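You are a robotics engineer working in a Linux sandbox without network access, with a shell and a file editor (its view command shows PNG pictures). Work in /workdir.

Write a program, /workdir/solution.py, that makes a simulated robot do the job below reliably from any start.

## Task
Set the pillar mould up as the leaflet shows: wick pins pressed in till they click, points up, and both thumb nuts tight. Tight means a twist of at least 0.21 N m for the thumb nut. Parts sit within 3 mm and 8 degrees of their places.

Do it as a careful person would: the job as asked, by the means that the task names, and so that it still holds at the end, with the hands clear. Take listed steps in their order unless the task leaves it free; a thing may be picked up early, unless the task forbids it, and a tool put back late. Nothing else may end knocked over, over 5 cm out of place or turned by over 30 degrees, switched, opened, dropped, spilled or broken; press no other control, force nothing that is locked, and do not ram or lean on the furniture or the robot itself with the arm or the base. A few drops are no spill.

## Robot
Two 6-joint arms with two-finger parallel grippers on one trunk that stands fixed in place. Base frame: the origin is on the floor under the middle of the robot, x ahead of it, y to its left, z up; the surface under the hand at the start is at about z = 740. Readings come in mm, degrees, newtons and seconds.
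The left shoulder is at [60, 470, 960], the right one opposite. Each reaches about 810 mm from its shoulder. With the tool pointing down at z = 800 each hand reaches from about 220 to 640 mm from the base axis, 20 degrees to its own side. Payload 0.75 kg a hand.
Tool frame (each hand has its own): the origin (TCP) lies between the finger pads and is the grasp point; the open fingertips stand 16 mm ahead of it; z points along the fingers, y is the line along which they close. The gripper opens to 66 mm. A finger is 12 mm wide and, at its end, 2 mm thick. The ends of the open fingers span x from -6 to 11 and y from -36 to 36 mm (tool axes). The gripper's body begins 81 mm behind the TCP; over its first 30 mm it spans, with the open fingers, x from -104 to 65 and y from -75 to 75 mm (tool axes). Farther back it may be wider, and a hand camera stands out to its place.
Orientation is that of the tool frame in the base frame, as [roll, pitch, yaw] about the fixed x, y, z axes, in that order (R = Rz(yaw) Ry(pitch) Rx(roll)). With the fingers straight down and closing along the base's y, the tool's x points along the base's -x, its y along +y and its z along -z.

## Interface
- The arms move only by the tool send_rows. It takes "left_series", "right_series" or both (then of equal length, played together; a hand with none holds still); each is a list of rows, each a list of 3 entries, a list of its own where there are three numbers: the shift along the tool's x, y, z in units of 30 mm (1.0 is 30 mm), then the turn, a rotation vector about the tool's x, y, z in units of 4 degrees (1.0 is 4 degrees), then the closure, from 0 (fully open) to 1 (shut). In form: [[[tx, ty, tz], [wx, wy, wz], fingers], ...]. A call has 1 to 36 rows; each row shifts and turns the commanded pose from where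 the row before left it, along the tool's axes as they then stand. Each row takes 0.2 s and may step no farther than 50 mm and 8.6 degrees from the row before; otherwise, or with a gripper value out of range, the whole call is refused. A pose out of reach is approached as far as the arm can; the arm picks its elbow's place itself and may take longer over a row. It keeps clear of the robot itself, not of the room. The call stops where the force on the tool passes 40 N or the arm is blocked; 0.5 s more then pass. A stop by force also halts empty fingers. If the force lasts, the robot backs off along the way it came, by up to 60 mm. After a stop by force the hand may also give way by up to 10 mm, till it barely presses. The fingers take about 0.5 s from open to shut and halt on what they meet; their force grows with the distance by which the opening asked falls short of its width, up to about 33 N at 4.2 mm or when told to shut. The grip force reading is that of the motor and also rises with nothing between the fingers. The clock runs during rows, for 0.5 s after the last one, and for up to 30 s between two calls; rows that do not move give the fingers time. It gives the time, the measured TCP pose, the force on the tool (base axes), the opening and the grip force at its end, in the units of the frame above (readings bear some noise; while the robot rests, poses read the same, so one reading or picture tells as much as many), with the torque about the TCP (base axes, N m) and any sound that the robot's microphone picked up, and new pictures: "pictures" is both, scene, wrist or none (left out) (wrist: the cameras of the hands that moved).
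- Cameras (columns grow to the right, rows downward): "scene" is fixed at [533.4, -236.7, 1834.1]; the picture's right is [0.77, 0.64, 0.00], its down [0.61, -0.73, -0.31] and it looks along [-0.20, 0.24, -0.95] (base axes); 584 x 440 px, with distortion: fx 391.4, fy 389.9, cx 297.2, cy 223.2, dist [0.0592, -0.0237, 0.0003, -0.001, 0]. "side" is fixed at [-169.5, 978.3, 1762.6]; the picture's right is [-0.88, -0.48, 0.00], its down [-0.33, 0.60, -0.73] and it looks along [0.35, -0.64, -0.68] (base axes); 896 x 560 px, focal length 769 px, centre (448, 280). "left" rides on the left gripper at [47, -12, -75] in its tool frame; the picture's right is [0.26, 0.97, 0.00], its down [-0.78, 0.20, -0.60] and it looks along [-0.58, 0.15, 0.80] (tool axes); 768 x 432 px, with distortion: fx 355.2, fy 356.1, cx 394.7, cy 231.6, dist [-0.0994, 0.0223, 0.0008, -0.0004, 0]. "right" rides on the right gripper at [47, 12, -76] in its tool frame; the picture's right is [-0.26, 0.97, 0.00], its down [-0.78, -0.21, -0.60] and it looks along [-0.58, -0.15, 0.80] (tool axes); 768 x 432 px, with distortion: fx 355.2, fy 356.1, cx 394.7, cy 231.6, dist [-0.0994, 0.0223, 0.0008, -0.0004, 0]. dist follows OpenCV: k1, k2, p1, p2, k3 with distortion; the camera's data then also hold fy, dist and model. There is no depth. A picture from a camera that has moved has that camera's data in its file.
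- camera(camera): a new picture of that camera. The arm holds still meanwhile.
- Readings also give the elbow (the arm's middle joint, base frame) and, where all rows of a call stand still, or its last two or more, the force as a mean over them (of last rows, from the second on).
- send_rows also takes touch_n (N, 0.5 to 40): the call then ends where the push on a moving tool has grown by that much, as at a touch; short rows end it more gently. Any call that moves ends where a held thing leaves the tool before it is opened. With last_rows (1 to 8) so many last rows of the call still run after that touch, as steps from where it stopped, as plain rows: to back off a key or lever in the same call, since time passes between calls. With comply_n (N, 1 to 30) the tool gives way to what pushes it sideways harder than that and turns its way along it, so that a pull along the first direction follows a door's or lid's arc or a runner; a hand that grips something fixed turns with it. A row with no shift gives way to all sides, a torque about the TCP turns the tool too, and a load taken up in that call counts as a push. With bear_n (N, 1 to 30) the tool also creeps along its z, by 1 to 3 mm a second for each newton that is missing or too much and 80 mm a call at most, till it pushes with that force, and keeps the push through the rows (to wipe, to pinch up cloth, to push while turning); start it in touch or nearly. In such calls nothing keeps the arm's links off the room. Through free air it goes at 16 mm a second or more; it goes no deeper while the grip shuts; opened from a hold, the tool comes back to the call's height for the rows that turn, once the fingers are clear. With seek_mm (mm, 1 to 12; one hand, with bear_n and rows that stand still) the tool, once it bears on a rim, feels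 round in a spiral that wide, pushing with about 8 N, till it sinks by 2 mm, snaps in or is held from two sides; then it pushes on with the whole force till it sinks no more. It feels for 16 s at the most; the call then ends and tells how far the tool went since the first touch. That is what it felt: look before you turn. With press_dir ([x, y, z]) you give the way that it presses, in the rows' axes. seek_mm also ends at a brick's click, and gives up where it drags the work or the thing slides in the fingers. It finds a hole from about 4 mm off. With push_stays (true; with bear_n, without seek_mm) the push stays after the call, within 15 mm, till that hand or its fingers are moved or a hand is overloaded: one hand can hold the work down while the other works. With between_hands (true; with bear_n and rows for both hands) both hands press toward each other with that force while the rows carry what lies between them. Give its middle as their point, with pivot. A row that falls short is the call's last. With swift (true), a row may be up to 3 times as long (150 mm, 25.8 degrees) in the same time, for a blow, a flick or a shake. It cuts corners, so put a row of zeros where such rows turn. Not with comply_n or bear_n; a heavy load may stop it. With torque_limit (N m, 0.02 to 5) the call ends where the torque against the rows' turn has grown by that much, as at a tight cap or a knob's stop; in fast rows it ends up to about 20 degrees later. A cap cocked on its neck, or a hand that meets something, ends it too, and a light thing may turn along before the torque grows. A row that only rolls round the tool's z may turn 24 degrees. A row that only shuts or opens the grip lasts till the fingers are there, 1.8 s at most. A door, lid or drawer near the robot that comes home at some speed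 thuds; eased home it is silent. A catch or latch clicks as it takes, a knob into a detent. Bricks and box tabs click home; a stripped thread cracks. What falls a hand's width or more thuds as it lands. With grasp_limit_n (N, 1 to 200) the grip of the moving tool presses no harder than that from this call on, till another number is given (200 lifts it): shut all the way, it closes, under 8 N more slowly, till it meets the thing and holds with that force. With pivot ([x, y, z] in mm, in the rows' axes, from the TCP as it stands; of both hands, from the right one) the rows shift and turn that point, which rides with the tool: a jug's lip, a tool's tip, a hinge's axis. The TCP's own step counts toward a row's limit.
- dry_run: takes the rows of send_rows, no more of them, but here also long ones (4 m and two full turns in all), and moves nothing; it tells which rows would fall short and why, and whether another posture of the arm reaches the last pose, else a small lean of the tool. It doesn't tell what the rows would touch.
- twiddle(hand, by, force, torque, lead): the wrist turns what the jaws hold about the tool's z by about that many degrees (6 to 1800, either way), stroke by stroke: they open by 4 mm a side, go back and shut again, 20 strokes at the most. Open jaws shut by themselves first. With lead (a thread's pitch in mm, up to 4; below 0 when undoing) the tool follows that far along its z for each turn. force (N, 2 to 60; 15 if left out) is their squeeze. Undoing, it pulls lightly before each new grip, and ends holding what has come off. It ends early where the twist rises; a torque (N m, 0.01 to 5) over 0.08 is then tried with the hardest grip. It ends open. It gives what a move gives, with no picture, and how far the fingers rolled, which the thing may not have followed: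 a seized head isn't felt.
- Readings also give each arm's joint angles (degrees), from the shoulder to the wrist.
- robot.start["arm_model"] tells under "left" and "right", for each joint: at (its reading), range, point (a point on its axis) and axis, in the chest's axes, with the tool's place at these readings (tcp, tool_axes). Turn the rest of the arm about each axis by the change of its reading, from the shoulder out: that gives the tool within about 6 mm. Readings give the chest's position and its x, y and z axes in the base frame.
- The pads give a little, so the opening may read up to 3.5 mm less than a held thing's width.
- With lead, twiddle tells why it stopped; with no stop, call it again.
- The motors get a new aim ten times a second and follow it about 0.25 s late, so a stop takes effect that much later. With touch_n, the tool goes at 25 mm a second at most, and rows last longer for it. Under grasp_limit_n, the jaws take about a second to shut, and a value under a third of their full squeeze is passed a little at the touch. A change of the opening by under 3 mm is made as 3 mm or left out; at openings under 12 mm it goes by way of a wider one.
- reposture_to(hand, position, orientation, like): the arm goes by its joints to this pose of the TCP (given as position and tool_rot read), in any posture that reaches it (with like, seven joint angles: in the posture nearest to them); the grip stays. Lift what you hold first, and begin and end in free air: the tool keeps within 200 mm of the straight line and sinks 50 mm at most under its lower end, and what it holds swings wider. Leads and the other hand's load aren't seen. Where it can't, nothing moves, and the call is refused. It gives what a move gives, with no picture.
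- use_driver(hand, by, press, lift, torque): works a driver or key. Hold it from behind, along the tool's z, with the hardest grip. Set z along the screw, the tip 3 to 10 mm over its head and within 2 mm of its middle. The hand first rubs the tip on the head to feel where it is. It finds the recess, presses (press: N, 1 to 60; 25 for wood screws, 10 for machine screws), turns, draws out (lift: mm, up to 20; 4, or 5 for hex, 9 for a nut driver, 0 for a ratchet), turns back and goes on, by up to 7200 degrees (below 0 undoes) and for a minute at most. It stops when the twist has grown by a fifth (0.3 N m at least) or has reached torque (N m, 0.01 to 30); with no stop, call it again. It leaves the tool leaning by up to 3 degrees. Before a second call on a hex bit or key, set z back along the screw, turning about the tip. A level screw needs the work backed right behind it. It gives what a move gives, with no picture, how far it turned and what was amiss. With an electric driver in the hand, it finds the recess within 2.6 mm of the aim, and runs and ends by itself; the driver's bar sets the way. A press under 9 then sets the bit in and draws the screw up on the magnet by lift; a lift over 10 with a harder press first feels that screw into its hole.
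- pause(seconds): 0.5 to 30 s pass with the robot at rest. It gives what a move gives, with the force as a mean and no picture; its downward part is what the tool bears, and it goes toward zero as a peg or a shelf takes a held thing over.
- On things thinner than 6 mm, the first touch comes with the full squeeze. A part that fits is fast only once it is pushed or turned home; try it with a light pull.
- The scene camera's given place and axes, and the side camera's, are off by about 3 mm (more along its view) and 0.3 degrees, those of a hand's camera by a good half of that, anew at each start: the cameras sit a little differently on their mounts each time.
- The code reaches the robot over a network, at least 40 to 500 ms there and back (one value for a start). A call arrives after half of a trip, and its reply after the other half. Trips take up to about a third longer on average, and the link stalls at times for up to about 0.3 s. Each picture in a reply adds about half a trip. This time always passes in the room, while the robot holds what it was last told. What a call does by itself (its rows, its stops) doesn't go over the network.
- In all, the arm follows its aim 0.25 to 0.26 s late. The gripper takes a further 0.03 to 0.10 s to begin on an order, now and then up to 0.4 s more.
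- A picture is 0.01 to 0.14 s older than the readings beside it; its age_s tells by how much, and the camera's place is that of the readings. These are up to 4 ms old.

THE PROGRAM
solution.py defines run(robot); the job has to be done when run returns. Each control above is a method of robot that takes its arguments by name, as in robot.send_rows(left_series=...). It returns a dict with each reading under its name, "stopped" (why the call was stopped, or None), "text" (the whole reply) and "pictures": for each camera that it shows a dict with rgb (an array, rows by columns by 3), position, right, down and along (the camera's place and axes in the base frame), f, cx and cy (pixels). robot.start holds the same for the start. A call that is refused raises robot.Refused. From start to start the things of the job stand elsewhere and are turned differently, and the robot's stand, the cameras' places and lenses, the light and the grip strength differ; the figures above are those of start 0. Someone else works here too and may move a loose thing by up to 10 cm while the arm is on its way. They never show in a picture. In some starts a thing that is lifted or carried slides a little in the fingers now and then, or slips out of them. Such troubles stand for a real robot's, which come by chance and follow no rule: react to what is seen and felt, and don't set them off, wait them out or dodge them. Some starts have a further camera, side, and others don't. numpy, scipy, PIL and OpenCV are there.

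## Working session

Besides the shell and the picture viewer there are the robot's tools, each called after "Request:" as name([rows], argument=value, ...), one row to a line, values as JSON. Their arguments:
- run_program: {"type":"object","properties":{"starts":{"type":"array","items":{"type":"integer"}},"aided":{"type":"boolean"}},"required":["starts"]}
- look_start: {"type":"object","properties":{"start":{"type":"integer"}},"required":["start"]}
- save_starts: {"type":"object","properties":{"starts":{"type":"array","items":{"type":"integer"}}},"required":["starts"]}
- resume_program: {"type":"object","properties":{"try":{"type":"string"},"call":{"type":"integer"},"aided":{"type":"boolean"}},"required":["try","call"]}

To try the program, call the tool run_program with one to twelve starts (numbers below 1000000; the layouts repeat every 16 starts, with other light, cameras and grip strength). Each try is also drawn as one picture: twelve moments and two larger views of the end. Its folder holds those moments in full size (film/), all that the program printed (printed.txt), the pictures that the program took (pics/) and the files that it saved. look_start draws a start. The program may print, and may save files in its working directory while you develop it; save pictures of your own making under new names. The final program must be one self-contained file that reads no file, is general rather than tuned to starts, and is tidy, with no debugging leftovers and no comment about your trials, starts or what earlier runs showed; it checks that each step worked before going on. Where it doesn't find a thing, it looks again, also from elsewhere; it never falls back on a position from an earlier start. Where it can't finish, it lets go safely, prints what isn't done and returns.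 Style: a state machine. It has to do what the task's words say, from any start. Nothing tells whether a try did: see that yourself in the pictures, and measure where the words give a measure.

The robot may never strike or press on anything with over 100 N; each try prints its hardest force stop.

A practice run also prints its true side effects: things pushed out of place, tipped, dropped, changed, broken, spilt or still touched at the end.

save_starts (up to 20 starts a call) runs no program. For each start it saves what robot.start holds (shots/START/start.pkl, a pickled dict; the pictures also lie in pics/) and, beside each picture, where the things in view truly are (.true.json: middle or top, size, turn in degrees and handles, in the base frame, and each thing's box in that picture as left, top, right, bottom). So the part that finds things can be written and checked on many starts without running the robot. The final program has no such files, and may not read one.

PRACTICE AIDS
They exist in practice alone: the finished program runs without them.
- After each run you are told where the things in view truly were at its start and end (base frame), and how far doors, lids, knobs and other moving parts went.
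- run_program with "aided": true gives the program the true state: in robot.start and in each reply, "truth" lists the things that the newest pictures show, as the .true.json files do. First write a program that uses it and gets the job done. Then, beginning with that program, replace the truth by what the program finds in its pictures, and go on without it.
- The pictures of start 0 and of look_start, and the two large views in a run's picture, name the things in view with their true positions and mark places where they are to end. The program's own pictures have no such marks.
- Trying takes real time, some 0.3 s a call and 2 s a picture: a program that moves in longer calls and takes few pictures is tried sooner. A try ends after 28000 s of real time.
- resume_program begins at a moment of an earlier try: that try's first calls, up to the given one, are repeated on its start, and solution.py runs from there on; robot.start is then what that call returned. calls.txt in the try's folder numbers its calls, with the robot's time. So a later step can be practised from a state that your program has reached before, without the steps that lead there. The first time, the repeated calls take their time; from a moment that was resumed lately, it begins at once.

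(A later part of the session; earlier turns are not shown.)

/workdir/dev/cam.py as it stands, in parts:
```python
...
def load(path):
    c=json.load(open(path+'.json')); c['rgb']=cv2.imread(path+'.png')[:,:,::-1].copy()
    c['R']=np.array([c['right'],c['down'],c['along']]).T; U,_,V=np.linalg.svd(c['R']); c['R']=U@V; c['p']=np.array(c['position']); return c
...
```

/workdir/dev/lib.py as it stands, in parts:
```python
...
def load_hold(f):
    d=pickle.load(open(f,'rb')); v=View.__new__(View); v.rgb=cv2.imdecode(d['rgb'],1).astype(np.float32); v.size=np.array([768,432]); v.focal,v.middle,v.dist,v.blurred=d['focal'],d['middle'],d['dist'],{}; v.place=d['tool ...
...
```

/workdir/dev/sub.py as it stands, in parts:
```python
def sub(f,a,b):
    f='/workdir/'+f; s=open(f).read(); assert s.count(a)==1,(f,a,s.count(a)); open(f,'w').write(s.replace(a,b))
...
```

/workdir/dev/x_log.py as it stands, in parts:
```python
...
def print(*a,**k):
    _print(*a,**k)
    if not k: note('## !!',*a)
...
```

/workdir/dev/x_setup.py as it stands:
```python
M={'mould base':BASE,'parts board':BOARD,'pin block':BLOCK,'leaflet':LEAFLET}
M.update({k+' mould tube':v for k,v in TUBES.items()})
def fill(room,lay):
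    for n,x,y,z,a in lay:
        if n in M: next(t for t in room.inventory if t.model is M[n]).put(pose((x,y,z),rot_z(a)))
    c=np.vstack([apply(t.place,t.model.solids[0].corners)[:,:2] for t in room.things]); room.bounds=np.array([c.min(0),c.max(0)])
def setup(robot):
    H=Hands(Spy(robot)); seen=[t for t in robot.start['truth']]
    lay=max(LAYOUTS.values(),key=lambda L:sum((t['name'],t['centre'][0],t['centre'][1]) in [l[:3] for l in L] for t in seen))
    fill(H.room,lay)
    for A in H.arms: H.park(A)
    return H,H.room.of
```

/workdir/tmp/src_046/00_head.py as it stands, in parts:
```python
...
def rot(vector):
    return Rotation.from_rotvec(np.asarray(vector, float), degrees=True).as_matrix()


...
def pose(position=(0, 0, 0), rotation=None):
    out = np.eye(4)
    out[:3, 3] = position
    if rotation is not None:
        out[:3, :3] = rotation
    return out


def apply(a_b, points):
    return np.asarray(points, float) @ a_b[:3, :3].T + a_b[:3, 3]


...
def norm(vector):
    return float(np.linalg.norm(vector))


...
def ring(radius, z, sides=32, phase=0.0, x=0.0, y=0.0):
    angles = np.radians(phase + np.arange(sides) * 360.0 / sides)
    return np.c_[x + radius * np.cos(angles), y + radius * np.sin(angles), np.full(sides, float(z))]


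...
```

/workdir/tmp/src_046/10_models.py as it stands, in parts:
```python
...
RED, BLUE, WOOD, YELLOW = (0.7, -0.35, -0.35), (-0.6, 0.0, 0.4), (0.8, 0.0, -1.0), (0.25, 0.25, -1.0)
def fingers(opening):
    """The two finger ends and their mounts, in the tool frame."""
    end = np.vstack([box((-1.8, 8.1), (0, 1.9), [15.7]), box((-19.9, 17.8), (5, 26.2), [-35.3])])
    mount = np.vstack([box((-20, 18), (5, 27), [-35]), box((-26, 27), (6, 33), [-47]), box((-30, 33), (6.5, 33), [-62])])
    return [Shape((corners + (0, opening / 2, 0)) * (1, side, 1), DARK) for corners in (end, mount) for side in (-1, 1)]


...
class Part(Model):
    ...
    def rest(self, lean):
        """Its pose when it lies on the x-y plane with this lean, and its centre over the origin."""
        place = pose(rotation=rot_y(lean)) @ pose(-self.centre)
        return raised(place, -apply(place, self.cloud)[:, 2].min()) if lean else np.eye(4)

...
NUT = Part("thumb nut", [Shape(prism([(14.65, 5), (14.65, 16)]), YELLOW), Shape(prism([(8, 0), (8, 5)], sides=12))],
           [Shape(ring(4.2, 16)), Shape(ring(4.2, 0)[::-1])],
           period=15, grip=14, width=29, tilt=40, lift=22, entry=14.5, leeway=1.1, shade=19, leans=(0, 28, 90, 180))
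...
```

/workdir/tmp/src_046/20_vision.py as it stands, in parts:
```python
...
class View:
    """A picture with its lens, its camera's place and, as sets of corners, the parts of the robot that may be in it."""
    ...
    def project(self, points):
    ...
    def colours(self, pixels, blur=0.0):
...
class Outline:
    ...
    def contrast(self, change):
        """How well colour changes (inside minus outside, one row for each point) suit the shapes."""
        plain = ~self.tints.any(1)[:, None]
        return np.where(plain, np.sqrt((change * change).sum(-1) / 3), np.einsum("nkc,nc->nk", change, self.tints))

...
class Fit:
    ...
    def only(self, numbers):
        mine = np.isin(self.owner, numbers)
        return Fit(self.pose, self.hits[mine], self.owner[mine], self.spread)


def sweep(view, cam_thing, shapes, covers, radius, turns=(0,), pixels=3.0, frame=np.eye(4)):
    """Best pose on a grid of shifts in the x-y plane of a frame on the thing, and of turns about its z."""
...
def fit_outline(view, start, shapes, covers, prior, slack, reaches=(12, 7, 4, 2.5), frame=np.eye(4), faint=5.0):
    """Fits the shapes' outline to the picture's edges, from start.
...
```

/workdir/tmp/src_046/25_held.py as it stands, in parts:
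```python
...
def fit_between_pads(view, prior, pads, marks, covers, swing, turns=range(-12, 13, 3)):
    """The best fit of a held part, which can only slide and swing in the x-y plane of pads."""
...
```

```bash
cd /workdir && sed -n 215,240p src/60_skills.py && cat src/20_vision.py
```

```text
        arm.glide(above, 8)
        arm.settle(above, across=1.5, along=3)
        self.sight(arm, thing)
        goal = (thing.resting if thing.fallen else thing.place) @ move.take
        low = not thing.carrier and lies_low(part, thing.place)
        if low:
            arm.touch_down(goal, 15)
        if not low or arm.tool[2, 3] < goal[2, 3] - 6:
            arm.glide(raised(goal, 3), 6)
            arm.settle(goal, across=0.8, along=1.0)
        elif part in (BAR, NUT):
            arm.glide(raised(arm.tool, 1.5), learn=False)
        elif part is PIN and abs(lean_of(thing.place) - 90) < 6:
            goal = raised(goal, apply(arm.tool, fingers(0)[0].corners)[:, 2].min() + PIN.width / 2 - apply(goal, PADS)[2])
        arm.grip(0)
        if not arm.holds(part.width):
            raise Trouble("the fingers missed the %s" % part.name)
        arm.load, arm.hold = thing, from_twist(twist_of(inv(arm.tool) @ goal) * (1, 0, 1, 0, 1, 0)) @ inv(move.held)
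        arm.glide(pose((Z_AXIS if thing.fallen else thing.place[:3, 2]) * part.lift) @ arm.tool, 5)
        return True

    def let_go(self, arm, rise):
        arm.press(arm.tool, 0)
        arm.grip(arm.opening + 10.5)
        arm.glide(raised(arm.tool, rise), 8)



# ---------------------------------------------------------------- pictures and outline fitting

class View:
    """A picture with its lens, its camera's place and, as sets of corners, the parts of the robot that may be in it."""

    def __init__(self, picture, robot_parts=()):
        self.robot_parts = list(robot_parts)
        self.rgb = np.asarray(picture["rgb"], np.float32)
        self.size = np.array(self.rgb.shape[1::-1])
        self.focal = np.array([picture["f"], picture.get("fy", picture["f"])], float)
        self.middle = np.array([picture["cx"], picture["cy"]], float) - 0.5
        self.dist = np.array(picture.get("dist", np.zeros(5)), float)
        left, _, right = np.linalg.svd(np.array([picture["right"], picture["down"], picture["along"]], float).T)
        self.place = pose(picture["position"], left @ right)
        self.blurred = {}

    def project(self, points):
        x, y = np.moveaxis(points[..., :2] / np.maximum(points[..., 2:], 1e-3), -1, 0)
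        k1, k2, p1, p2, k3 = self.dist
        r2 = np.minimum(x * x + y * y, 2.5)
        gain = 1 + r2 * (k1 + r2 * (k2 + r2 * k3))
        x, y = np.clip(x, -5, 5), np.clip(y, -5, 5)
        return np.stack([x * gain + 2 * p1 * x * y + p2 * (r2 + 2 * x * x),
                         y * gain + p1 * (r2 + 2 * y * y) + 2 * p2 * x * y], -1) * self.focal + self.middle

    def rays(self, pixels):
        matrix = np.array([[self.focal[0], 0, self.middle[0]], [0, self.focal[1], self.middle[1]], [0, 0, 1]])
        flat = cv2.undistortPointsIter(np.asarray(pixels, float).reshape(-1, 1, 2), matrix, self.dist, None, None,
                                       (cv2.TERM_CRITERIA_COUNT, 20, 0)).reshape(-1, 2)
        return np.c_[flat, np.ones(len(flat))]

    def shows(self, pixels, border=3):
        return np.all((pixels > border) & (pixels < self.size - 1 - border), -1)

    def colours(self, pixels, blur=0.0):
        if blur not in self.blurred:
            self.blurred[blur] = cv2.GaussianBlur(self.rgb, (0, 0), blur) if blur else self.rgb
        count = pixels.size // 2
        grid = np.resize(pixels.astype(np.float32), (count // 256 + 1, 256, 2))
        values = cv2.remap(self.blurred[blur], grid, None, cv2.INTER_LINEAR, borderMode=cv2.BORDER_REPLICATE)
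        return values.reshape(-1, 3)[:count].reshape(pixels.shape[:-1] + (3,))


class Outline:
    """The visible outline of some shapes: points in the thing's frame, their pixels and outward normals.

    covers lists (cam_frame, shape) for every solid that may stand in front, with no pose for the thing's own.
    """

    def __init__(self, view, cam_thing, shapes, covers, spacing=4.0, margin=1.2):
        eye = inv(cam_thing)[:3, 3]
        parts = []
        for number, shape in enumerate(shapes):
            edges, share = shape.outline(eye, spacing / view.focal[0])
            first, second = shape.corners[edges[:, 0]], shape.corners[edges[:, 1]]
            near, far = np.linalg.norm(first - eye, axis=1), np.linalg.norm(second - eye, axis=1)
            share = share * near / (share * near + (1 - share) * far)
            tint = np.zeros(3) if shape.tint is None else shape.tint
            part = np.c_[first + (second - first) * share[:, None], unit(second - first),
                         np.tile(np.r_[shape.centre, tint, number], (len(share), 1)), edges, share]
            parts.append(part[(part[:, 2] > shape.heights[0]) & (part[:, 2] < shape.heights[1])])
        table = np.vstack(parts)
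        seen = apply(cam_thing, table[:, :3])
        keep = (seen[:, 2] > 15) & view.shows(view.project(seen))
        for cam_cover, cover in covers:
            own = [k for k, shape in enumerate(shapes) if cam_cover is None and cover.bears(shape)]
            ask = np.flatnonzero(keep & ~np.isin(table[:, 12], own))
            cover_cam = inv(cam_thing if cam_cover is None else cam_cover)
            keep[ask] = ~cover.hides(cover_cam[:3, 3], apply(cover_cam, seen[ask]), margin)
        self.table = table = table[keep]
        self.points, self.tints, self.owner = table[:, :3], table[:, 9:12].astype(np.float32), table[:, 12].astype(int)
        self.pixels = view.project(apply(cam_thing, self.points))
        along = unit(view.project(apply(cam_thing, self.points + 0.05 * table[:, 3:6])) - self.pixels)
        inward = view.project(apply(cam_thing, self.points + 0.01 * (table[:, 6:9] - self.points))) - self.pixels
        normals = np.c_[along[:, 1], -along[:, 0]]
        self.normals = normals * -np.sign((normals * inward).sum(1, keepdims=True))

    def contrast(self, change):
        """How well colour changes (inside minus outside, one row for each point) suit the shapes."""
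        plain = ~self.tints.any(1)[:, None]
        return np.where(plain, np.sqrt((change * change).sum(-1) / 3), np.einsum("nkc,nc->nk", change, self.tints))

    def edges(self, view, reach):
        """Offset along each normal to the best edge, and that edge's strength (0 where there is none)."""
        step, gap = (0.5, 4) if reach <= 6 else (1.0, 3)
        offsets = np.arange(-reach - gap * step / 2, reach + gap * step / 2 + 0.01, step)
        along = self.normals[:, ::-1] * (1, -1)
        grid = self.pixels[:, None] + offsets[None, :, None] * self.normals[:, None]
        profile = sum(view.colours(grid + k * along[:, None], 0.6) for k in (-1.2, 0, 1.2)) / 3
        strength = self.contrast(profile[:, :-gap] - profile[:, gap:])
        offsets = (offsets[:-gap] + offsets[gap:])[1:-1] / 2
        before, here, after = strength[:, :-2], strength[:, 1:-1], strength[:, 2:]
        peaks = np.where((here > before) & (here >= after) & (here > 0), here, 0)
        best = (np.sqrt(peaks) * np.exp(-0.5 * (offsets / reach) ** 2)).argmax(1)
        rows = np.arange(len(best))
        before, here, after = before[rows, best], here[rows, best], after[rows, best]
        shift = np.clip(0.5 * (after - before) / np.maximum(2 * here - before - after, 1e-6), -0.5, 0.5)
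        return offsets[best] + step * shift, peaks[rows, best]


class Fit:
    """A fitted pose, with the share and number of outline points that lie on an edge of the picture."""

    def __init__(self, cam_thing, hits=(), owner=(), spread=None):
        self.pose = cam_thing
        self.hits, self.owner = np.asarray(hits, bool), np.asarray(owner, int)
        self.count = int(self.hits.sum())
        self.share = self.count / max(len(self.hits), 1)
        self.spread = np.eye(6) * 1e4 if spread is None else spread

    def good(self, share=0.6, count=25):
        return self.share >= share and self.count >= count

    def only(self, numbers):
        mine = np.isin(self.owner, numbers)
        return Fit(self.pose, self.hits[mine], self.owner[mine], self.spread)


def sweep(view, cam_thing, shapes, covers, radius, turns=(0,), pixels=3.0, frame=np.eye(4)):
    """Best pose on a grid of shifts in the x-y plane of a frame on the thing, and of turns about its z."""
    best, plane = (-np.inf, cam_thing), (cam_thing @ frame)[:3, :3]
    for turn in turns:
        start = cam_thing @ frame @ pose(rotation=rot_z(turn)) @ inv(frame)
        outline = Outline(view, start, shapes, covers, 4.0)
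        if len(outline.points) > 160:
            outline = Outline(view, start, shapes, covers, len(outline.points) / 35)
        if len(outline.points) < 8:
            continue
        seen = apply(start, outline.points)
        step = pixels * np.median(seen[:, 2]) / view.focal[0]
        line = np.arange(-np.ceil(radius / step), np.ceil(radius / step) + 1) * step
        shifts = box(line, line, [0])
        shifts = shifts[np.linalg.norm(shifts, axis=1) <= radius + step / 2]
        grid = view.project((seen[:, None] + (shifts @ plane.T)[None]).astype(np.float32))
        across = 0.9 * pixels * outline.normals[:, None]
        blur = round(0.45 * pixels, 1)
        strength = outline.contrast(view.colours(grid - across, blur) - view.colours(grid + across, blur))
        score = (strength / (np.abs(strength) + 20) * view.shows(grid, 0)).sum(0) / (len(seen) + 8)
        score *= 1 - 0.15 * (np.linalg.norm(shifts, axis=1) / radius) ** 2
        if score.max() > best[0]:
            best = (score.max(), pose(plane @ shifts[score.argmax()]) @ start)
    return best[1]


def fit_outline(view, start, shapes, covers, prior, slack, reaches=(12, 7, 4, 2.5), frame=np.eye(4), faint=5.0):
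    """Fits the shapes' outline to the picture's edges, from start.

    slack tells how far the pose may differ from prior, along and about the axes of a frame on the thing.
    """
    carry = np.kron(np.eye(2), frame[:3, :3].T)
    carry[:3, 3:] = frame[:3, :3].T @ np.radians(np.cross(np.eye(3), frame[:3, 3])).T
    carry /= np.asarray(slack, float)[:, None]
    cam_thing, stiffness = start, carry.T @ carry
    for reach in reaches:
        outline = Outline(view, cam_thing, shapes, covers, 3.0 if reach < 5 else 5.0)
        if len(outline.points) < 6:
            return Fit(cam_thing)
        offsets, strength = outline.edges(view, reach)
        goal = (outline.pixels * outline.normals).sum(1) + offsets
        trust = np.clip(strength / (3 * faint), 0, 1) ** 2 * (strength > faint)
        for scale in (reach / 2, reach / 3, reach / 4, reach / 5):
            seen = apply(cam_thing, outline.points)
            here = (view.project(seen) * outline.normals).sum(1)
            slopes = np.stack([(view.project(seen + 0.01 * axis) * outline.normals).sum(1) - here
                               for axis in cam_thing[:3, :3].T], 1) / 0.01
            slopes = np.c_[slopes, np.radians(np.cross(outline.points, slopes))]
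            miss = goal - here
            weight = trust / (1 + (miss / (1.5 * scale)) ** 2) ** 2 / (2 * scale) ** 2
            normal = slopes.T @ (slopes * weight[:, None]) + stiffness
            change = np.linalg.solve(normal, slopes.T @ (weight * miss) + stiffness @ twist_of(inv(cam_thing) @ prior))
            cam_thing = cam_thing @ from_twist(change)
    hits = (np.abs(miss - slopes @ change) < 1.2) & (strength > faint)
    return Fit(cam_thing, hits, outline.owner, np.linalg.inv(normal))
```

```bash
cd /workdir && cat dev/x_log.py dev/h2.py dev/x_slip.py dev/x_w5.py; ls dev; cat runs/046_start217/pics/512_right.json; ls runs/046_start217 runs/046_start217/pics | grep -v png | tail -5
```

```text
import pickle,sys,time
np.set_printoptions(suppress=True,linewidth=200,precision=2)
_LOG=open('log.txt','w'); _N=[0]; _STATE={'truth':None}
def note(*a): print(_N[0],*a,file=_LOG,flush=True)
def _chain():
    f=sys._getframe(2); n=[]
    while f and f.f_code.co_name!='run': n.append(f.f_code.co_name); f=f.f_back
    return '<'.join([x for x in n if x not in('send','send_rows','_send_rows','follow','wrapped')][:3])
class Spy:
    def __init__(s,robot): s.r=robot; s.start=robot.start; s.Refused=robot.Refused; s.n=0
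    def __getattr__(s,name):
        def call(**kw):
            r=getattr(s.r,name)(**kw); _N[0]+=1
            if r.get('truth'): _STATE['truth']=r['truth']
            if name=='camera' and kw['camera']=='scene': pickle.dump(r['pictures']['scene'],open('scene.pkl' if _N[0]<9 else 'scene_%04d.pkl'%_N[0],'wb'))
            if name=='camera': note('camera',kw['camera'],_chain()); return r
            side=kw.get('hand') or ('left' if 'left_series' in kw else 'right')
            extra=[l for l in r['text'].split('\n') if l and not l.startswith(('t:','left_','right_','chest','picture','truth','stops so')) and 'joints allow' not in l]
            note(_chain(),side[0],'t%.0f'%r['t'],np.array(r[side+'_position']),'F',np.array(r[side+'_wrist_force']).round(),'T',r[side+'_wrist_torque'][2],'w',r[side+'_gripper_width'],int(r[side+'_finger_force']),' | '.join(extra)[:300])
            return r
        return call
_fit=fit_outline
def _draw(view,f,shapes,covers):
    if not hasattr(view,'im'): view.im=cv2.resize(view.rgb[:,:,::-1].astype(np.uint8),None,fx=2,fy=2,interpolation=cv2.INTER_CUBIC); view.n=_N[0]
    for p in (Outline(view,f.pose,shapes,covers,4).pixels+0.5)*2-0.5: cv2.circle(view.im,(int(round(p[0])),int(round(p[1]))),1,(0,255,0) if f.share>0.6 else (255,0,255),-1)
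    cv2.imwrite('fit_%04d.jpg'%view.n,view.im[::-1,::-1],[cv2.IMWRITE_JPEG_QUALITY,85])
def fit_outline(view,start,shapes,covers,prior,*a,**k):
    f=_fit(view,start,shapes,covers,prior,*a,**k); who=sys._getframe(1).f_code.co_name; who=sys._getframe(2).f_code.co_name if who=='match' else who; f.shapes,f.covers=shapes,covers
    if who not in('sight','calibrate','refine','sight_pin') or view.size[0]!=768: return f
    th=sys._getframe(1).f_locals.get('thing')
    note('   fit',th.model.name if th else who,'%.2f'%f.share,f.count,'d',twist_of(inv(prior)@f.pose).round(1)); _draw(view,f,shapes,covers)
    return f
_ch=Hands.check_hold
def _check_hold(s,arm,view,*a,**k):
    h=arm.hold; pickle.dump(dict(rgb=cv2.imencode('.png',view.rgb.astype(np.uint8))[1],focal=view.focal,middle=view.middle,dist=view.dist,mount=arm.mount,hold=h,opening=arm.opening,name=arm.load.model.name,tool=arm.tool),open('hold_%04d.pkl'%_N[0],'wb'))
    f=_ch(s,arm,view,*a,**k); _draw(view,Fit(inv(arm.mount)@arm.hold,f.hits),PIN_ENDS if arm.load.model is PIN else f.shapes,f.covers); g=(0,0,arm.load.model.grip-8)
    note('   hold',arm.load.model.name,'%.2f'%f.share,f.count,'slid',(apply(arm.hold,g)-apply(h,g)).round(1),rotvec(arm.hold[:3,:3]@h[:3,:3].T).round(1)); return f
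Hands.check_hold=_check_hold
def tru(name,near=None):
    T=[t for t in _STATE['truth'] or [] if name in t['name']]
    if near is not None: T=sorted(T,key=lambda t:norm(np.array(t['centre'][:2])-near[:2]))[:1]
    return [(t['centre'],t['yaw'],t['tilt']) for t in T]
def _traced(cls,name,show):
    f=getattr(cls,name)
    def wrapped(s,*a,**k):
        r=f(s,*a,**k); note('##',name,*show(s,r,*a)); return r
    setattr(cls,name,wrapped)
def _tilt(g): return round(float(np.degrees(np.arccos(-g[2,2]))))
_traced(Job,'choose',lambda s,r:(r.name,s.next_pull and np.array(s.next_pull)) if r.name=='PULL' else (r.name,s.move.arm.side,s.move.thing.model.name,'tilt',_tilt(s.move.take),s.site.seat[0,3] if s.site else (s.spot[:3,3].round(),round(lean_of(s.spot)),round(s.move.take[2,3]))) if r.name=='PICK' else (r.name,))
def _miss(arm,door):
    f=sys._getframe(1)
    while 'seen' not in f.f_locals: f=f.f_back
    return rot_z(-yaw_of(arm.tool))@((arm.tool@arm.hold)[:3,3]-f.f_locals['seen'][:3,3])
_traced(Hands,'probe',lambda s,r,arm,door:(arm.load.model.name,'tilt',_tilt(arm.tool),_miss(arm,door)))
_traced(Hands,'sink',lambda s,r,arm,door:(r,_miss(arm,door)))
_traced(Hands,'click',lambda s,r,arm,door:(r,_miss(arm,door)))
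_traced(Hands,'fit',lambda s,r,*a:(r,))
_traced(Hands,'set_down',lambda s,r,*a:())
_traced(Hands,'pull',lambda s,r,base,*a:(r,base.position,'%.1f'%yaw_of(base.place),tru('base')))
_traced(Job,'search',lambda s,r:(s.room.bounds.round().tolist(),[(t.model.name[:5],*np.r_[t.position[:2],yaw_of(t.place)].round().astype(int).tolist()) for t in s.room.things if not t.carrier]))
_traced(Hands,'calibrate',lambda s,r,arm,base:(arm.side,r,arm.offsets))
_traced(Hands,'tighten',lambda s,r,arm,nut:(arm.side,))
_traced(Hands,'wring',lambda s,r,arm,room:('%.2f'%r,))
_FOL=[]; _fol=Arm.follow
def follow(s,path,learn=True):
    a=(s.joints.copy(),s.aim.copy(),s.sag.copy(),s.play.copy()); _fol(s,path,learn); _FOL.append((_N[0],s.side,sys._getframe(1).f_code.co_name,learn,*a,np.array(path[-4:]),s.aim.copy(),s.joints.copy()))
Arm.follow=follow
_print=print
def print(*a,**k):
    _print(*a,**k)
    if not k: note('## !!',*a)
def run(robot):
    try: Job(Spy(robot)).run()
    finally: pickle.dump(_FOL,open('follow.pkl','wb'))
def pack(v): return dict(rgb=cv2.imencode('.png',v.rgb.astype(np.uint8))[1],focal=v.focal,middle=v.middle,dist=v.dist,place=v.place,robot_parts=v.robot_parts)
def snap(R,arm,th,views,**k): return dict(views=[pack(v) for v in views],name=th.model.name,index=R.inventory.index(th),side=arm.side,mount=arm.mount,offsets=arm.offsets,opening=arm.opening,bounds=R.bounds,state=[(o.seat,o.carrier and R.inventory.index(o.carrier),o.fallen) for o in R.inventory],truth=_STATE['truth'],**k)
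_hf=Hunt.find
def _find(s,near):
    pickle.dump(snap(s.room,s.arm,s.thing,s.views,near=near),open('hunt_%04d.pkl'%_N[0],'wb')); p=_hf(s,near)
    note('## hunt',s.part.name,*(('none',) if p is None else (apply(p,s.part.centre).round(),'lean',round(lean_of(p)),tru(s.part.name.split()[0],apply(p,s.part.centre))))); return p
Hunt.find=_find
_cp=Room.check_point
def _check_point(s,view,pin):
    pickle.dump(snap(s,sys._getframe(1).f_locals['arm'],pin,[view]),open('point_%04d.pkl'%_N[0],'wb')); r=_cp(s,view,pin); note('## point',r,'%.2f'%pin.point_evidence); return r
Room.check_point=_check_point
from lib import *
for f in sys.argv[1:]:
    d=load_drop(f); H,R,A,T=restore(d); t0=time.time(); p=Hunt(R,A,d['views'],T).find(d['near'])
    tr=[(t['centre'],t['yaw'],t['tilt']) for t in d['truth'] or [] if d['name'].split()[0] in t['name']]
    print(f[8:],d['name'],'%.0fs'%(time.time()-t0),None if p is None else (apply(p,T.model.centre).round(),round(lean_of(p)),p[:3,2].round(2)),tr,flush=True)
# lets parts fall on their first way to the base, to exercise the recovery
_DROP={'row':None,'done':[],'rng':None}; _sr=Arm.send_rows
def _send_rows(s,rows,**o):
    k=_DROP['row']
    if k is None or not s.load or len(rows)<6: return _sr(s,rows,**o)
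    k=int(k*min(len(rows),31)); _DROP['row']=None
    rows=[r[:2]+[float(np.clip(1-(s.load.model.width+5)/66,0,1))] if k<=i<k+2 else r for i,r in enumerate(rows+[[[0,0,0],[0,0,0],1.0]]*5)][:k+5]
    return _sr(s,rows,**o)
Arm.send_rows=_send_rows
_jf=Job.fit
def _job_fit(s):
    m=s.move.thing.model
    if _DROP['rng'] is None: _DROP['rng']=np.random.default_rng(int(abs(s.hands.left.offsets.sum()*1e5)))
    if re.search(WHICH,m.name) and s.move.thing not in _DROP['done'] and _DROP['rng'].uniform()<CHANCE: _DROP['row']=_DROP['rng'].uniform(0.15,0.7); s.troubles-=1
    _DROP['done'].append(s.move.thing)
    return _jf(s)
Job.fit=_job_fit
_os=Job.open_steps
Job.open_steps=lambda s:_os(s) if any(re.search(WHICH,x.part.name) and not x.done for st in s.steps[:5] for x in st) else []
_run=run
def run(robot):
    global WHICH,CHANCE
    WHICH,CHANCE=[('tube|nut',0.45),('bar|nut',0.6)][int(abs(robot.start['pictures']['scene']['position'][0])*10+0.5)%2]
    _run(robot)
ba0.py
c9.py
cal.py
cam.py
d.py
d4.py
dv.py
dv2.py
e1.py
e42.py
e43.py
e44.py
e45.py
e46.py
err.py
err2.py
explore_lib.py
f.py
fing.py
fing2.py
fing3.py
fnd.py
g.sh
geo2.py
geo_base.py
geo_base2.py
geo_parts.py
h1.py
h2.py
ja.py
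kin.py
lag.py
leaf.py
lib.py
m.sh
mm.py
mock.py
mont.py
ortho.py
pin1.py
pin2.py
plan_test.py
pp.py
pr.py
pt.py
pt2.py
pt3.py
pt4.py
pt5.py
pt6.py
pt7.py
pulls.py
pulls2.py
rb.py
rb2.py
rm.py
s.sh
shares.py
smoke.py
sub.py
surv.py
sv.py
t.py
t121.py
t134.py
t68.py
tb.py
top.py
truth.py
unused.py
x_aided.py
x_bar.py
x_body.py
x_couple.py
x_drag.py
x_drop.py
x_layouts.py
x_log.py
x_park.py
x_parts.py
x_pins.py
x_pull.py
x_reach.py
x_servo.py
x_setup.py
x_slip.py
x_tr.py
x_truth.py
x_views.py
x_w1.py
x_w2.py
x_w3.py
x_w4.py
x_w5.py
z.py
zz.py
{"position": [380.3, -354.0, 892.6], "right": [0.9606, 0.1438, -0.2379], "down": [0.0903, -0.9708, -0.2222], "along": [-0.2629, 0.192, -0.9455], "f": 355.2, "cx": 394.7, "cy": 231.6, "fy": 356.1, "dist": [-0.0994, 0.0223, 0.0008, -0.0004, 0], "model": "radial", "age_s": 0.023}575_right.json
581_right.json
585_right.json
591_right.json
595_right.json
```

```bash
cd /workdir && sed -n '/^class Arm/,$p' src/30_arm.py; cat dev/lib.py | head -60
```

```text
class Arm:
    """Drives one arm. Friction lets each joint rest anywhere in a band about its aim; the aims make up for that."""

    def __init__(self, robot, side):
        self.robot, self.side = robot, side
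        self.mirror = 1 if side == "right" else -1
        self.shoulder = np.array([60.0, -470.0 * self.mirror, 960.0])
        self.offsets = np.zeros(6)
        self.sag, self.play = np.array([0, 0.5, 0, 0, 0, 0]), JOINT_PLAY.copy()
        self.closure, self.load, self.hold, self.clicked = 0.0, None, None, False
        self.read(robot.start)
        self.aim = self.joints.copy()
        self.mount = inv(self.tool) @ View(robot.start["pictures"][side]).place

    def links(self, joints):
        """The elbow, the wrist and the tool's pose."""
        turn = rot_z(self.mirror * joints[0]) @ rot_y(joints[1])
        elbow = self.shoulder + turn @ UPPER_ARM
        turn = turn @ rot_y(joints[2])
        wrist = elbow + FOREARM * turn[:, 2]
        turn = turn @ rot_z(self.mirror * joints[3]) @ rot_y(joints[4]) @ rot_z(self.mirror * joints[5])
        return elbow, wrist, pose(wrist + HAND * turn[:, 2], turn)

    def forward(self, joints):
        return self.links(joints)[2]

    def inverse(self, tool):
        """Joint angles for a pose; the elbow comes out straight where the pose is too far."""
        wrist = tool[:3, 3] - HAND * tool[:3, 2] - self.shoulder
        upper, crank = norm(UPPER_ARM), np.arctan2(UPPER_ARM[0], UPPER_ARM[2])
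        bend = np.arccos(np.clip((wrist @ wrist - upper ** 2 - FOREARM ** 2) / (2 * upper * FOREARM), -1, 1))
        lean = np.arctan2(norm(wrist[:2]), wrist[2]) - np.arctan2(FOREARM * np.sin(bend), upper + FOREARM * np.cos(bend))
        rest = (rot_z(bearing(wrist)) @ rot_y(np.degrees(lean + bend))).T @ tool[:3, :3]
        return np.array([self.mirror * bearing(wrist), np.degrees(lean - crank), np.degrees(bend + crank),
                         self.mirror * bearing(rest[:2, 2]), np.degrees(np.arccos(np.clip(rest[2, 2], -1, 1))),
                         self.mirror * bearing((-rest[2, 0], rest[2, 1]))])

    def solve(self, tool):
        return self.inverse(tool) - self.offsets

    def reaches(self, tool, margin=0.0):
        """Whether the joints get to a pose with so many degrees to spare, and the hand is then off the robot's body."""
        joints = self.solve(tool)
        within = (joints > JOINT_RANGE[:, 0] + margin * np.array([1, 1, 2, 1, 1, 1])) & (joints < JOINT_RANGE[:, 1] - margin)
        return bool(within.all() and tool[0, 3] > 150 and norm((tool[:3, 3] - self.shoulder)[:2]) > 150)

    def jacobian(self, joints):
        """Shift (mm) and turn (degrees) of the tool for a degree of each joint."""
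        here = self.forward(joints)
        moved = [self.forward(joints + 0.01 * step) for step in np.eye(6)]
        return np.array([np.r_[there[:3, 3] - here[:3, 3], rotvec(there[:3, :3] @ here[:3, :3].T)] for there in moved]).T / 0.01

    @property
    def tool(self):
        return self.forward(self.joints + self.offsets)

    @property
    def lever(self):
        return norm((self.tool[:3, 3] - self.shoulder)[:2])

    @property
    def cargo(self):
        return self.load and (self.load.model, self.hold)

    def bulk(self):
        """The corners of the fingers, the gripper with its camera, and the links."""
        joints, cube = [self.shoulder - 100 * Z_AXIS, *self.links(self.joints)[:2]], box(*[(-50, 50)] * 3)
        return ([apply(self.tool, solid.corners) for solid in fingers(self.opening) + GRIPPER]
                + [apply(self.tool @ self.mount, cube)] + [np.vstack([a + cube, b + cube]) for a, b in zip(joints, joints[1:])])

    def read(self, reply):
        turn = Rotation.from_euler("xyz", reply[self.side + "_tool_rot"], degrees=True).as_matrix()
        self.joints = self.inverse(pose(reply[self.side + "_position"], turn))
        self.opening = reply[self.side + "_gripper_width"]
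        self.twist = -turn[:, 2] @ reply[self.side + "_wrist_torque"]

    def send_rows(self, rows, **options):
        """Tells whether all rows were run."""
        for first in range(0, len(rows), 36):
            series, way = rows[first:first + 36], [self.forward(self.aim)]
            reply = self.robot.send_rows(**{self.side + "_series": series}, **options)
            self.read(reply)
            self.clicked |= bool(re.search("heard.*(snap|click)", reply["text"]))
            stopped = reply["stopped"] or "out of reach" in reply["text"]
            for shift, turn, _ in series:
                way.append(way[-1] @ pose(np.multiply(shift, 30), rot(np.multiply(turn, 4))))
            self.aim = self.joints.copy() if stopped else self.inverse(way[-1])
            if self.load and not self.holds(self.load.model.width):
                thing, self.load, points = self.load, None, np.array(way)[:, :3, 3]
                thing.lose(points[max(np.linalg.norm(points - self.tool[:3, 3], axis=1).argmin() - 3, 0)], fallen=True)
                raise Trouble("the %s slipped out" % thing.model.name)
            if stopped:
                return False
        return True

    def holds(self, width):
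        return -min(0.7 * width, 4.5) < self.opening - width < 2 + 0.15 * width

    def send(self, aims):
        """Runs through joint aims, a row or more for each."""
        rows, last = [], self.forward(self.aim)
        for aim in aims:
            goal = self.forward(aim)
            twist = twist_of(inv(last) @ goal)
            count = int(max(norm(twist[:3]) / 48, norm(twist[3:]) / 8.4)) + 1
            for step in range(count):
                shift = rot(-twist[3:] * step / count) @ twist[:3] / count
                rows.append([(shift / 30).tolist(), (twist[3:] / count / 4).tolist(), self.closure])
            last = goal
        if not self.send_rows(rows):
            raise Trouble("the %s arm was stopped" % self.side)

    def roll(self, angle, step, **options):
        """Turns the last joint alone, clockwise as seen along the fingers."""
        count = int(abs(angle) / step) + 1
        turns = [float(angle) / count] * count + [0]
        return self.send_rows([[[0, 0, 0], [0, 0, turn / 4], self.closure] for turn in turns], **options)

    def follow(self, path, learn=True):
        """Moves the joints along a path, taking up each joint's play before it has to turn."""
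        if np.min(path, axis=0)[4] < min(JOINT_RANGE[4, 0], self.joints[4]) - 1:
            raise Trouble("the %s wrist would have to flip" % self.side)
        start = last = self.joints
        lean = np.clip(2 * (self.aim + self.sag - self.joints) / self.play, -0.6, 0.6)
        aims = []
        for joints in path:
            lean, before = np.where(np.abs(joints - last) > 0.01, np.sign(joints - last), lean), lean
            if not aims and (np.abs(lean - before) * self.play).max() > 1:
                aims.append(last - self.sag + 0.4 * lean * self.play)
            aims.append(joints - self.sag + 0.5 * lean * self.play)
            last = joints
        self.send(aims + aims[-1:])
        if learn:
            miss = np.clip(self.joints - last, -4, 4) * (np.abs(lean) == 1)
            if np.abs(last - start).max() > 4:
                self.sag += miss
            else:
                self.sag += 0.5 * miss
                self.play = np.clip(self.play - 0.2 * lean * miss, 0.6 * JOINT_PLAY, 1.7 * JOINT_PLAY)

    def nudge(self, goal, point=(0, 0, 0), slack=(0.3, 0.3, 1.0, 0.6, 0.6, 0.4)):
        """A small correction of the tool's point, by those joints that are worth the risk of moving them."""
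        tool, slopes = self.tool, self.jacobian(self.joints + self.offsets)
        slopes[:3] += np.cross(np.radians(slopes[3:].T), tool[:3, :3] @ point).T
        slopes /= np.array(slack)[:, None]
        error = np.r_[apply(goal, point) - apply(tool, point), rotvec(goal[:3, :3] @ tool[:3, :3].T)] / slack
        lean = self.aim + self.sag - self.joints
        options = []
        for used in itertools.product((0, 1), repeat=6):
            step = np.linalg.lstsq(slopes * used, error, rcond=None)[0] * used
            doubt = np.where(step * lean < 0, 0.05 + 0.06 * self.play, 0.04) * used
            options.append((norm(error - slopes @ step) ** 2 + norm(slopes * doubt) ** 2, step))
        self.follow([self.joints + min(options[1:], key=lambda option: option[0])[1]])

    def glide(self, goal, step=15.0, learn=True):
        """Moves the tool along a straight line."""
        start = self.tool
        twist = twist_of(inv(start) @ goal)
        count = int(max(norm(twist[:3]) / step, norm(twist[3:]) / 6)) + 1
        self.follow([self.solve(start @ from_twist(twist * (k + 1) / count)) for k in range(count)], learn)

    def settle(self, goal, point=(0, 0, 0), across=0.6, along=1.5, tries=8):
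        """Nudges the tool's point to within so many mm of its goal, sideways and in height."""
        for _ in range(tries):
            miss = apply(goal, point) - apply(self.tool, point)
            if norm(miss[:2]) < across and abs(miss[2]) < along and norm(twist_of(inv(goal) @ self.tool)[3:]) < 1:
                return True
            self.nudge(goal, point, (across / 2, across / 2, along / 2, 0.5, 0.5, 0.4))
        return False

    def swung(self, tool, point, height):
        """The pose that the tool gets when the shoulder alone brings its point to this height."""
        joints = self.inverse(tool)
        for _ in range(3):
            spot = apply(self.forward(joints), point)
            joints[1] += np.degrees((spot[2] - height) / norm((spot - self.shoulder)[:2]))
        return self.forward(joints)

    def line_up(self, goal, point, floor, across, turn):
        """Nudges the tool's point, above floor, till a swing of the shoulder alone takes it to goal."""
        for _ in range(10):
            above = self.swung(goal, point, max(apply(self.tool, point)[2], floor))
            lean, twist = np.split(np.abs(twist_of(inv(above) @ self.tool)[3:]), [2])
            if norm(apply(above, point) - apply(self.tool, point)) < across and norm(lean) < 0.8 and twist < turn:
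                break
            self.nudge(above, point, (across / 2, across / 2, 1, 0.5, 0.5, turn / 2))

    def swing(self, point, *heights):
        """Lowers the tool's point by the shoulder alone, which adds no side play. Tells the height that it got to."""
        self.follow([self.solve(self.swung(self.tool, point, height)) for height in heights], False)
        return apply(self.tool, point)[2]

    def give(self, force):
        """How far the shoulder lets the tool stay above its aim under this force."""
        return self.lever * np.radians(force * self.lever / 1000 / JOINT_STIFFNESS[1])

    def touch_down(self, goal, height):
        """Lowers the tool from a height above goal till it rests on something. Tells whether that is about at goal."""
        origin, level, step = np.zeros(3), goal[2, 3], min(norm((goal[:3, 3] - self.shoulder)[:2]) / 150, 3)
        self.glide(self.swung(goal, origin, level + height), 6)
        self.line_up(goal, origin, level + height - 3, 0.8, 1.0)
        for aim in level + np.arange(height - 6, -15, -step):
            if self.swing(origin, aim) > aim + 1.7 * step:
                break
        self.press(self.tool, 0.5)
        return abs(self.tool[2, 3] - level) < 11

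    def press(self, goal, force):
        """Pushes down on what the tool rests on, and keeps the tool over goal."""
        joints = self.solve(at_height(goal, self.tool[2, 3]))
        slopes = self.jacobian(joints)
        torque = -force * np.degrees(slopes[2]) / 1000
        lean = np.clip(np.linalg.solve(slopes, [0, 0, -20, 0, 0, 0]), -1, 1) * (force > 0)
        aim = joints - self.sag + 0.5 * lean * self.play + torque / JOINT_STIFFNESS
        self.send([(self.aim + aim) / 2, aim, aim])

    def grip(self, opening):
        self.closure, self.load = float(np.clip(1 - opening / FULL_OPENING, 0, 1)), None
        self.send([self.aim] * 2)

    def look(self):
        """A picture of the hand's camera, with the camera's corrected place."""
        view = View(self.robot.camera(camera=self.side)["pictures"][self.side], self.bulk()[:4])
        view.place = self.tool @ self.mount
        return view
import sys,os,pickle,time,glob; _d='/workdir/tmp/p%d'%os.getpid(); os.makedirs(_d,exist_ok=True); os.system('cd /workdir && (cat src/*.py; echo; cat dev/x_layouts.py; echo; cat dev/x_setup.py) > %s/sol.py; rm -f tmp/a.png'%_d); sys.path.insert(0,_d); import sol; os.system('rm -rf '+_d)
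from sol import *
np.set_printoptions(suppress=True,linewidth=200,precision=2)
PARTS={p.name:p for p in [PIN,BAR,WASHER,NUT,*TUBES.values()]}
def load_hold(f):
    d=pickle.load(open(f,'rb')); v=View.__new__(View); v.rgb=cv2.imdecode(d['rgb'],1).astype(np.float32); v.size=np.array([768,432]); v.focal,v.middle,v.dist,v.blurred=d['focal'],d['middle'],d['dist'],{}; v.place=d['tool']@d['mount']; return d,v
def montage(ims,cols):
    H,W=max(i.shape[0] for i in ims),max(i.shape[1] for i in ims); M=np.zeros(((len(ims)+cols-1)//cols*H,cols*W,3),np.uint8)
    for k,i in enumerate(ims): M[k//cols*H:k//cols*H+i.shape[0],k%cols*W:k%cols*W+i.shape[1]]=i
    cv2.imwrite('/workdir/tmp/a.png',M)
def crop(v,c,w,h,s,label='',pts=(),col=(0,255,0)):
    x,y=int(c[0]-w/2),int(c[1]-h/2); im=cv2.warpAffine(v.rgb[:,:,::-1].astype(np.uint8),np.array([[s,0,s*(0.5-x)-0.5],[0,s,s*(0.5-y)-0.5]],float),(int(w*s),int(h*s)),flags=cv2.INTER_CUBIC)
    for p in pts: cv2.circle(im,(int(s*(p[0]+0.5-x)),int(s*(p[1]+0.5-y))),1,col,-1)
    cv2.putText(im,label,(2,12),0,0.4,(0,255,255),1); return im
MODELS={m.name:m for m in [*PARTS.values(),BASE,BOARD,BLOCK,LEAFLET]}
def unpack(d):
    v=View.__new__(View); v.rgb=cv2.imdecode(d['rgb'],1).astype(np.float32); v.size=np.array(v.rgb.shape[1::-1]); v.focal,v.middle,v.dist,v.blurred=d['focal'],d['middle'],d['dist'],{}; v.place=d['place']; v.robot_parts=d['robot_parts']; return v
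def load_drop(f):
    d=pickle.load(open(f,'rb')); d['views']=[unpack(v) for v in d['views']]; d['id']=f.split('/')[-2].replace('_start',':')[1:]+'/'+f[-6:-4]; return d
class _R: start=pickle.load(open('/workdir/shots/0/start.pkl','rb'))
def restore(d):
    H=Hands(_R); R=H.room; R.bounds=d['bounds']
    for t,(seat,c,f) in zip(R.inventory,d['state']):
        t.seat,t.carrier,t.fallen=seat,(R.inventory[c] if c is not None else None),f; t.foot=TABLE+(seat[2,3] if c is not None else 0)
    A=getattr(H,d['side']); A.mount,A.offsets,A.opening=d['mount'],d['offsets'],d['opening']; A.joints=A.solve(d['views'][-1].place@inv(A.mount))
    return H,R,A,R.inventory[d['index']]
```

```bash
cd /workdir/dev && cat > gl.py <<'E'
from lib import *
import json
from PIL import Image
for n in (497,506,512,518,522,533,543):
    p=json.load(open('../runs/046_start217/pics/%d_right.json'%n)); p['rgb']=np.array(Image.open('../runs/046_start217/pics/%d_right.png'%n).convert('RGB')); v=View(p)
    place=pose((356,-327,752))@NUT.rest(180); middle=pose(NUT.centre,place[:3,:3].T); covers=[(None,s) for s in NUT.solids]
    start=sweep(v,inv(v.place)@place,NUT.marks,covers,35,(0,),2.0,middle)
    f=fit_outline(v,start,NUT.marks,covers,start,(6,6,4,1.5,1.5,4),(7,4,2.5,2.5),middle)
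    print(n,'%.2f'%f.share,f.count,['%.2f'%f.only([k]).share for k in range(3)],v.project(apply(f.pose,NUT.centre)).round(),v.colours(v.project(apply(f.pose,ring(11.5,5,6)))).round().tolist())
E
python3 gl.py; cat mock.py | head -40; grep -n "contrast" ../src/*.py
```

```text
497 1.00 46 ['0.00', '1.00', '1.00'] [421. 200.] [[152.0, 109.0, 29.0], [147.0, 106.0, 28.0], [138.0, 103.0, 29.0], [137.0, 103.0, 29.0], [132.0, 97.0, 26.0], [135.0, 100.0, 28.0]]
506 1.00 47 ['0.00', '1.00', '1.00'] [340. 152.] [[202.0, 159.0, 51.0], [190.0, 151.0, 50.0], [177.0, 140.0, 46.0], [169.0, 132.0, 42.0], [166.0, 129.0, 41.0], [181.0, 142.0, 46.0]]
512 0.12 13 ['0.00', '0.42', '0.04'] [428. 241.] [[254.0, 254.0, 241.0], [108.0, 76.0, 21.0], [254.0, 254.0, 187.0], [89.0, 71.0, 49.0], [76.0, 62.0, 42.0], [215.0, 201.0, 151.0]]
518 1.00 42 ['0.00', '1.00', '1.00'] [396. 143.] [[163.0, 124.0, 37.0], [164.0, 125.0, 37.0], [152.0, 114.0, 36.0], [133.0, 102.0, 29.0], [136.0, 103.0, 31.0], [148.0, 113.0, 35.0]]
522 0.16 17 ['0.00', '0.33', '0.11'] [431. 247.] [[255.0, 254.0, 244.0], [113.0, 84.0, 37.0], [255.0, 255.0, 216.0], [117.0, 98.0, 73.0], [120.0, 101.0, 77.0], [202.0, 184.0, 120.0]]
533 0.16 17 ['0.00', '0.42', '0.09'] [446. 249.] [[238.0, 216.0, 150.0], [255.0, 255.0, 214.0], [211.0, 191.0, 120.0], [196.0, 167.0, 127.0], [175.0, 151.0, 117.0], [130.0, 109.0, 82.0]]
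543 0.14 14 ['0.00', '0.35', '0.07'] [456. 229.] [[63.0, 40.0, 1.0], [255.0, 255.0, 171.0], [194.0, 167.0, 127.0], [190.0, 162.0, 121.0], [131.0, 109.0, 80.0], [255.0, 254.0, 140.0]]
# offline run of the whole job with ideal skills: tests the planning only
from lib import *
import sol
class R:
    start=pickle.load(open('/workdir/shots/0/start.pkl','rb'))
    class Refused(Exception): pass
def follow(s,path,learn=True):
    for j in path:
        if np.any((j<JOINT_RANGE[:,0])|(j>JOINT_RANGE[:,1])): raise Trouble('range %s %s'%(sys._getframe(2).f_code.co_name,j.round()))
    s.joints=np.array(path[-1]); s.aim=s.joints.copy()
def grip(s,o): s.load=None; s.opening=o or 20
Arm.follow=follow; Arm.grip=grip; Arm.press=lambda s,*a:None; Arm.look=lambda s:None; Arm.holds=lambda s,w:setattr(s,'opening',w) or True
def roll(s,a,*x,**k): s.joints=s.joints+np.r_[np.zeros(5),s.mirror*a]; s.twist=0.5; return False
Arm.roll=roll; Arm.settle=lambda s,g,*a,**k:follow(s,[s.solve(g)]); Arm.line_up=lambda *a:None; Arm.touch_down=lambda s,g,h:follow(s,[s.solve(g)]) or True
Hands.sight=lambda *a,**k:None; Hands.check_hold=lambda *a,**k:None; Hands.click=lambda *a:True; Room.refine=lambda *a:None; Hands.probe=lambda s,a,d:a.settle(d@inv(a.hold)) or 5
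def sight(s,view,arm,th,**k):
    if 'pivot' in k: th.place=th.place@k['pivot']@pose(np.r_[rng.normal(0,3,2),0],rot_z(rng.normal(0,4)))@inv(k['pivot'])
    return True
Room.sight=sight
def survey(s):
    fill(s.room,[(n,x+rng.normal(0,2),y+rng.normal(0,2),z,a+rng.normal(0,1)) for n,x,y,z,a in LAYOUTS[N]]); s.base=s.room.of(BASE)[0]; s.room.bounds[0]=(EDGES[N],-550); s.room.bounds[1,1]=max(550,s.room.bounds[1,1])
    for a in s.hands.arms: a.offsets=rng.normal(0,1,6)*OFFSET_SPREAD*0.7; a.joints=a.solve(rest_pose(a)); out.append('v%d'%len(list(s.hands.viewpoints(a,s.base.position+(0,0,30)))))
    return State.CHOOSE
Job.survey=survey; Job.recover=lambda s:State.CHOOSE if s.troubles<5 else State.FINISH; MOVER=True
ch=Job.choose
def choose(s):
    s.choices_left=min(s.choices_left,32)
    loose=[t for t in s.room.of(*TUBES.values()) if not t.carrier]
    if MOVER and loose and rng.uniform()<0.12:
        t=loose[rng.integers(len(loose))]; F=FloorMap(s.room,[o for o in s.room.things if not o.carrier and o is not t])
        for _ in range(20):
            p=pose(rng.uniform(40,100)*heading(rng.uniform(0,360)))@t.place@pose(rotation=rot_z(rng.uniform(-30,30)))
            if F(p[:2,3])>40 and min(norm((p[:3,3]-a.shoulder)[:2]) for a in s.hands.arms)<740: t.put(p); out.append('mv'); break
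    r=ch(s)
    if r is State.PULL: out.append('P%d/%d/%d'%s.next_pull)
    if r is State.PICK: out.append(s.move.arm.side[0].upper()+s.move.thing.model.name.replace('wick ','').replace('bridge ','').replace('thumb ','')[:3]+'%d'%round(np.degrees(np.arccos(-s.move.take[2,2])))+('' if s.site else '>%d,%d'%tuple(s.spot[:2,3])))
    if r is State.TIGHTEN: out.append('T')
    return r
Job.choose=choose; sol.print=lambda *a:out.append('\n   !!'+' '.join(a)[:90] if 'is set up' not in a[0] else 'OK')
if __name__=='__main__':
../src/20_vision.py:80:    def contrast(self, change):
../src/20_vision.py:92:        strength = self.contrast(profile[:, :-gap] - profile[:, gap:])
../src/20_vision.py:139:        strength = outline.contrast(view.colours(grid - across, blur) - view.colours(grid + across, blur))
../src/25_held.py:25:    contrast = np.abs(on - np.clip(on, beside.min(2, keepdims=True), beside.max(2, keepdims=True))).sum(3).mean(2).max(1)
../src/25_held.py:26:    level = np.clip(np.median(contrast[:30]) / 3, 15, 30)
../src/25_held.py:27:    last = np.cumsum((np.minimum(contrast, 2.2 * level) - level) * ~blotted).argmax()
```

```bash
cd /workdir/dev && cat > e47.py <<'E'
from sub import *
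sub('src/20_vision.py','''    def contrast(self, change):
        """How well colour changes (inside minus outside, one row for each point) suit the shapes."""
        plain = ~self.tints.any(1)[:, None]
''','''    def contrast(self, inside, outside):
        """How well the colours on the two sides (one row for each point) suit the shapes. Brass that glares has no tint."""
        change = inside - outside
        glare = (self.tints == YELLOW).all(1)[:, None] & (inside[..., 0] > 235) & (change[..., 2] > 0)
        plain = glare | ~self.tints.any(1)[:, None]
''')
sub('src/20_vision.py','self.contrast(profile[:, :-gap] - profile[:, gap:])','self.contrast(profile[:, :-gap], profile[:, gap:])')
sub('src/20_vision.py','view.colours(grid - across, blur) - view.colours(grid + across, blur))','view.colours(grid - across, blur), view.colours(grid + across, blur))')
E
cat > gl2.py <<'E'
# held-nut fits on saved pictures
from lib import *
out={}
for f in sorted(glob.glob('../runs/04[15]_*/hold_*.pkl')):
    d,v=load_hold(f)
    if d['name']!='thumb nut': continue
    prior,pads=inv(d['mount'])@d['hold'],inv(d['hold'])@pose((2,0,10),rot((90,0,0)))
    covers=[(inv(d['mount']),s) for s in fingers(d['opening'])]+[(None,s) for s in NUT.solids]
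    ft=fit_between_pads(v,prior,pads,NUT.marks,covers,2,range(-12,13,3)); out[f]=(ft.share,ft.pose)
pickle.dump(out,open(sys.argv[1],'wb'))
E
python3 gl2.py ../tmp/gl_a.pkl; python3 e47.py && python3 gl.py | cut -c1-70; python3 gl2.py ../tmp/gl_b.pkl; python3 - <<'E'
import pickle,numpy as np
a,b=[pickle.load(open('/workdir/tmp/gl_%s.pkl'%k,'rb')) for k in 'ab']
d=np.array([[b[k][0]-a[k][0],np.linalg.norm((b[k][1]-a[k][1])[:3,3])] for k in a]); print(len(d),d.min(0),d.max(0),d.mean(0))
E
```

```text
497 1.00 46 ['0.00', '1.00', '1.00'] [421. 200.] [[152.0, 109.0, 29.0]
506 1.00 47 ['0.00', '1.00', '1.00'] [340. 152.] [[202.0, 159.0, 51.0]
512 0.83 88 ['0.00', '1.00', '0.78'] [417. 227.] [[255.0, 255.0, 241.0
518 1.00 42 ['0.00', '1.00', '1.00'] [396. 143.] [[163.0, 124.0, 37.0]
522 0.94 102 ['0.00', '1.00', '0.93'] [419. 229.] [[255.0, 255.0, 240.
533 0.89 93 ['0.00', '1.00', '0.85'] [422. 230.] [[255.0, 255.0, 255.0
543 0.89 94 ['0.00', '1.00', '0.85'] [426. 230.] [[255.0, 254.0, 238.0
157 [0. 0.] [0.        0.0017567] [0.00000000e+00 2.19657272e-05]
```

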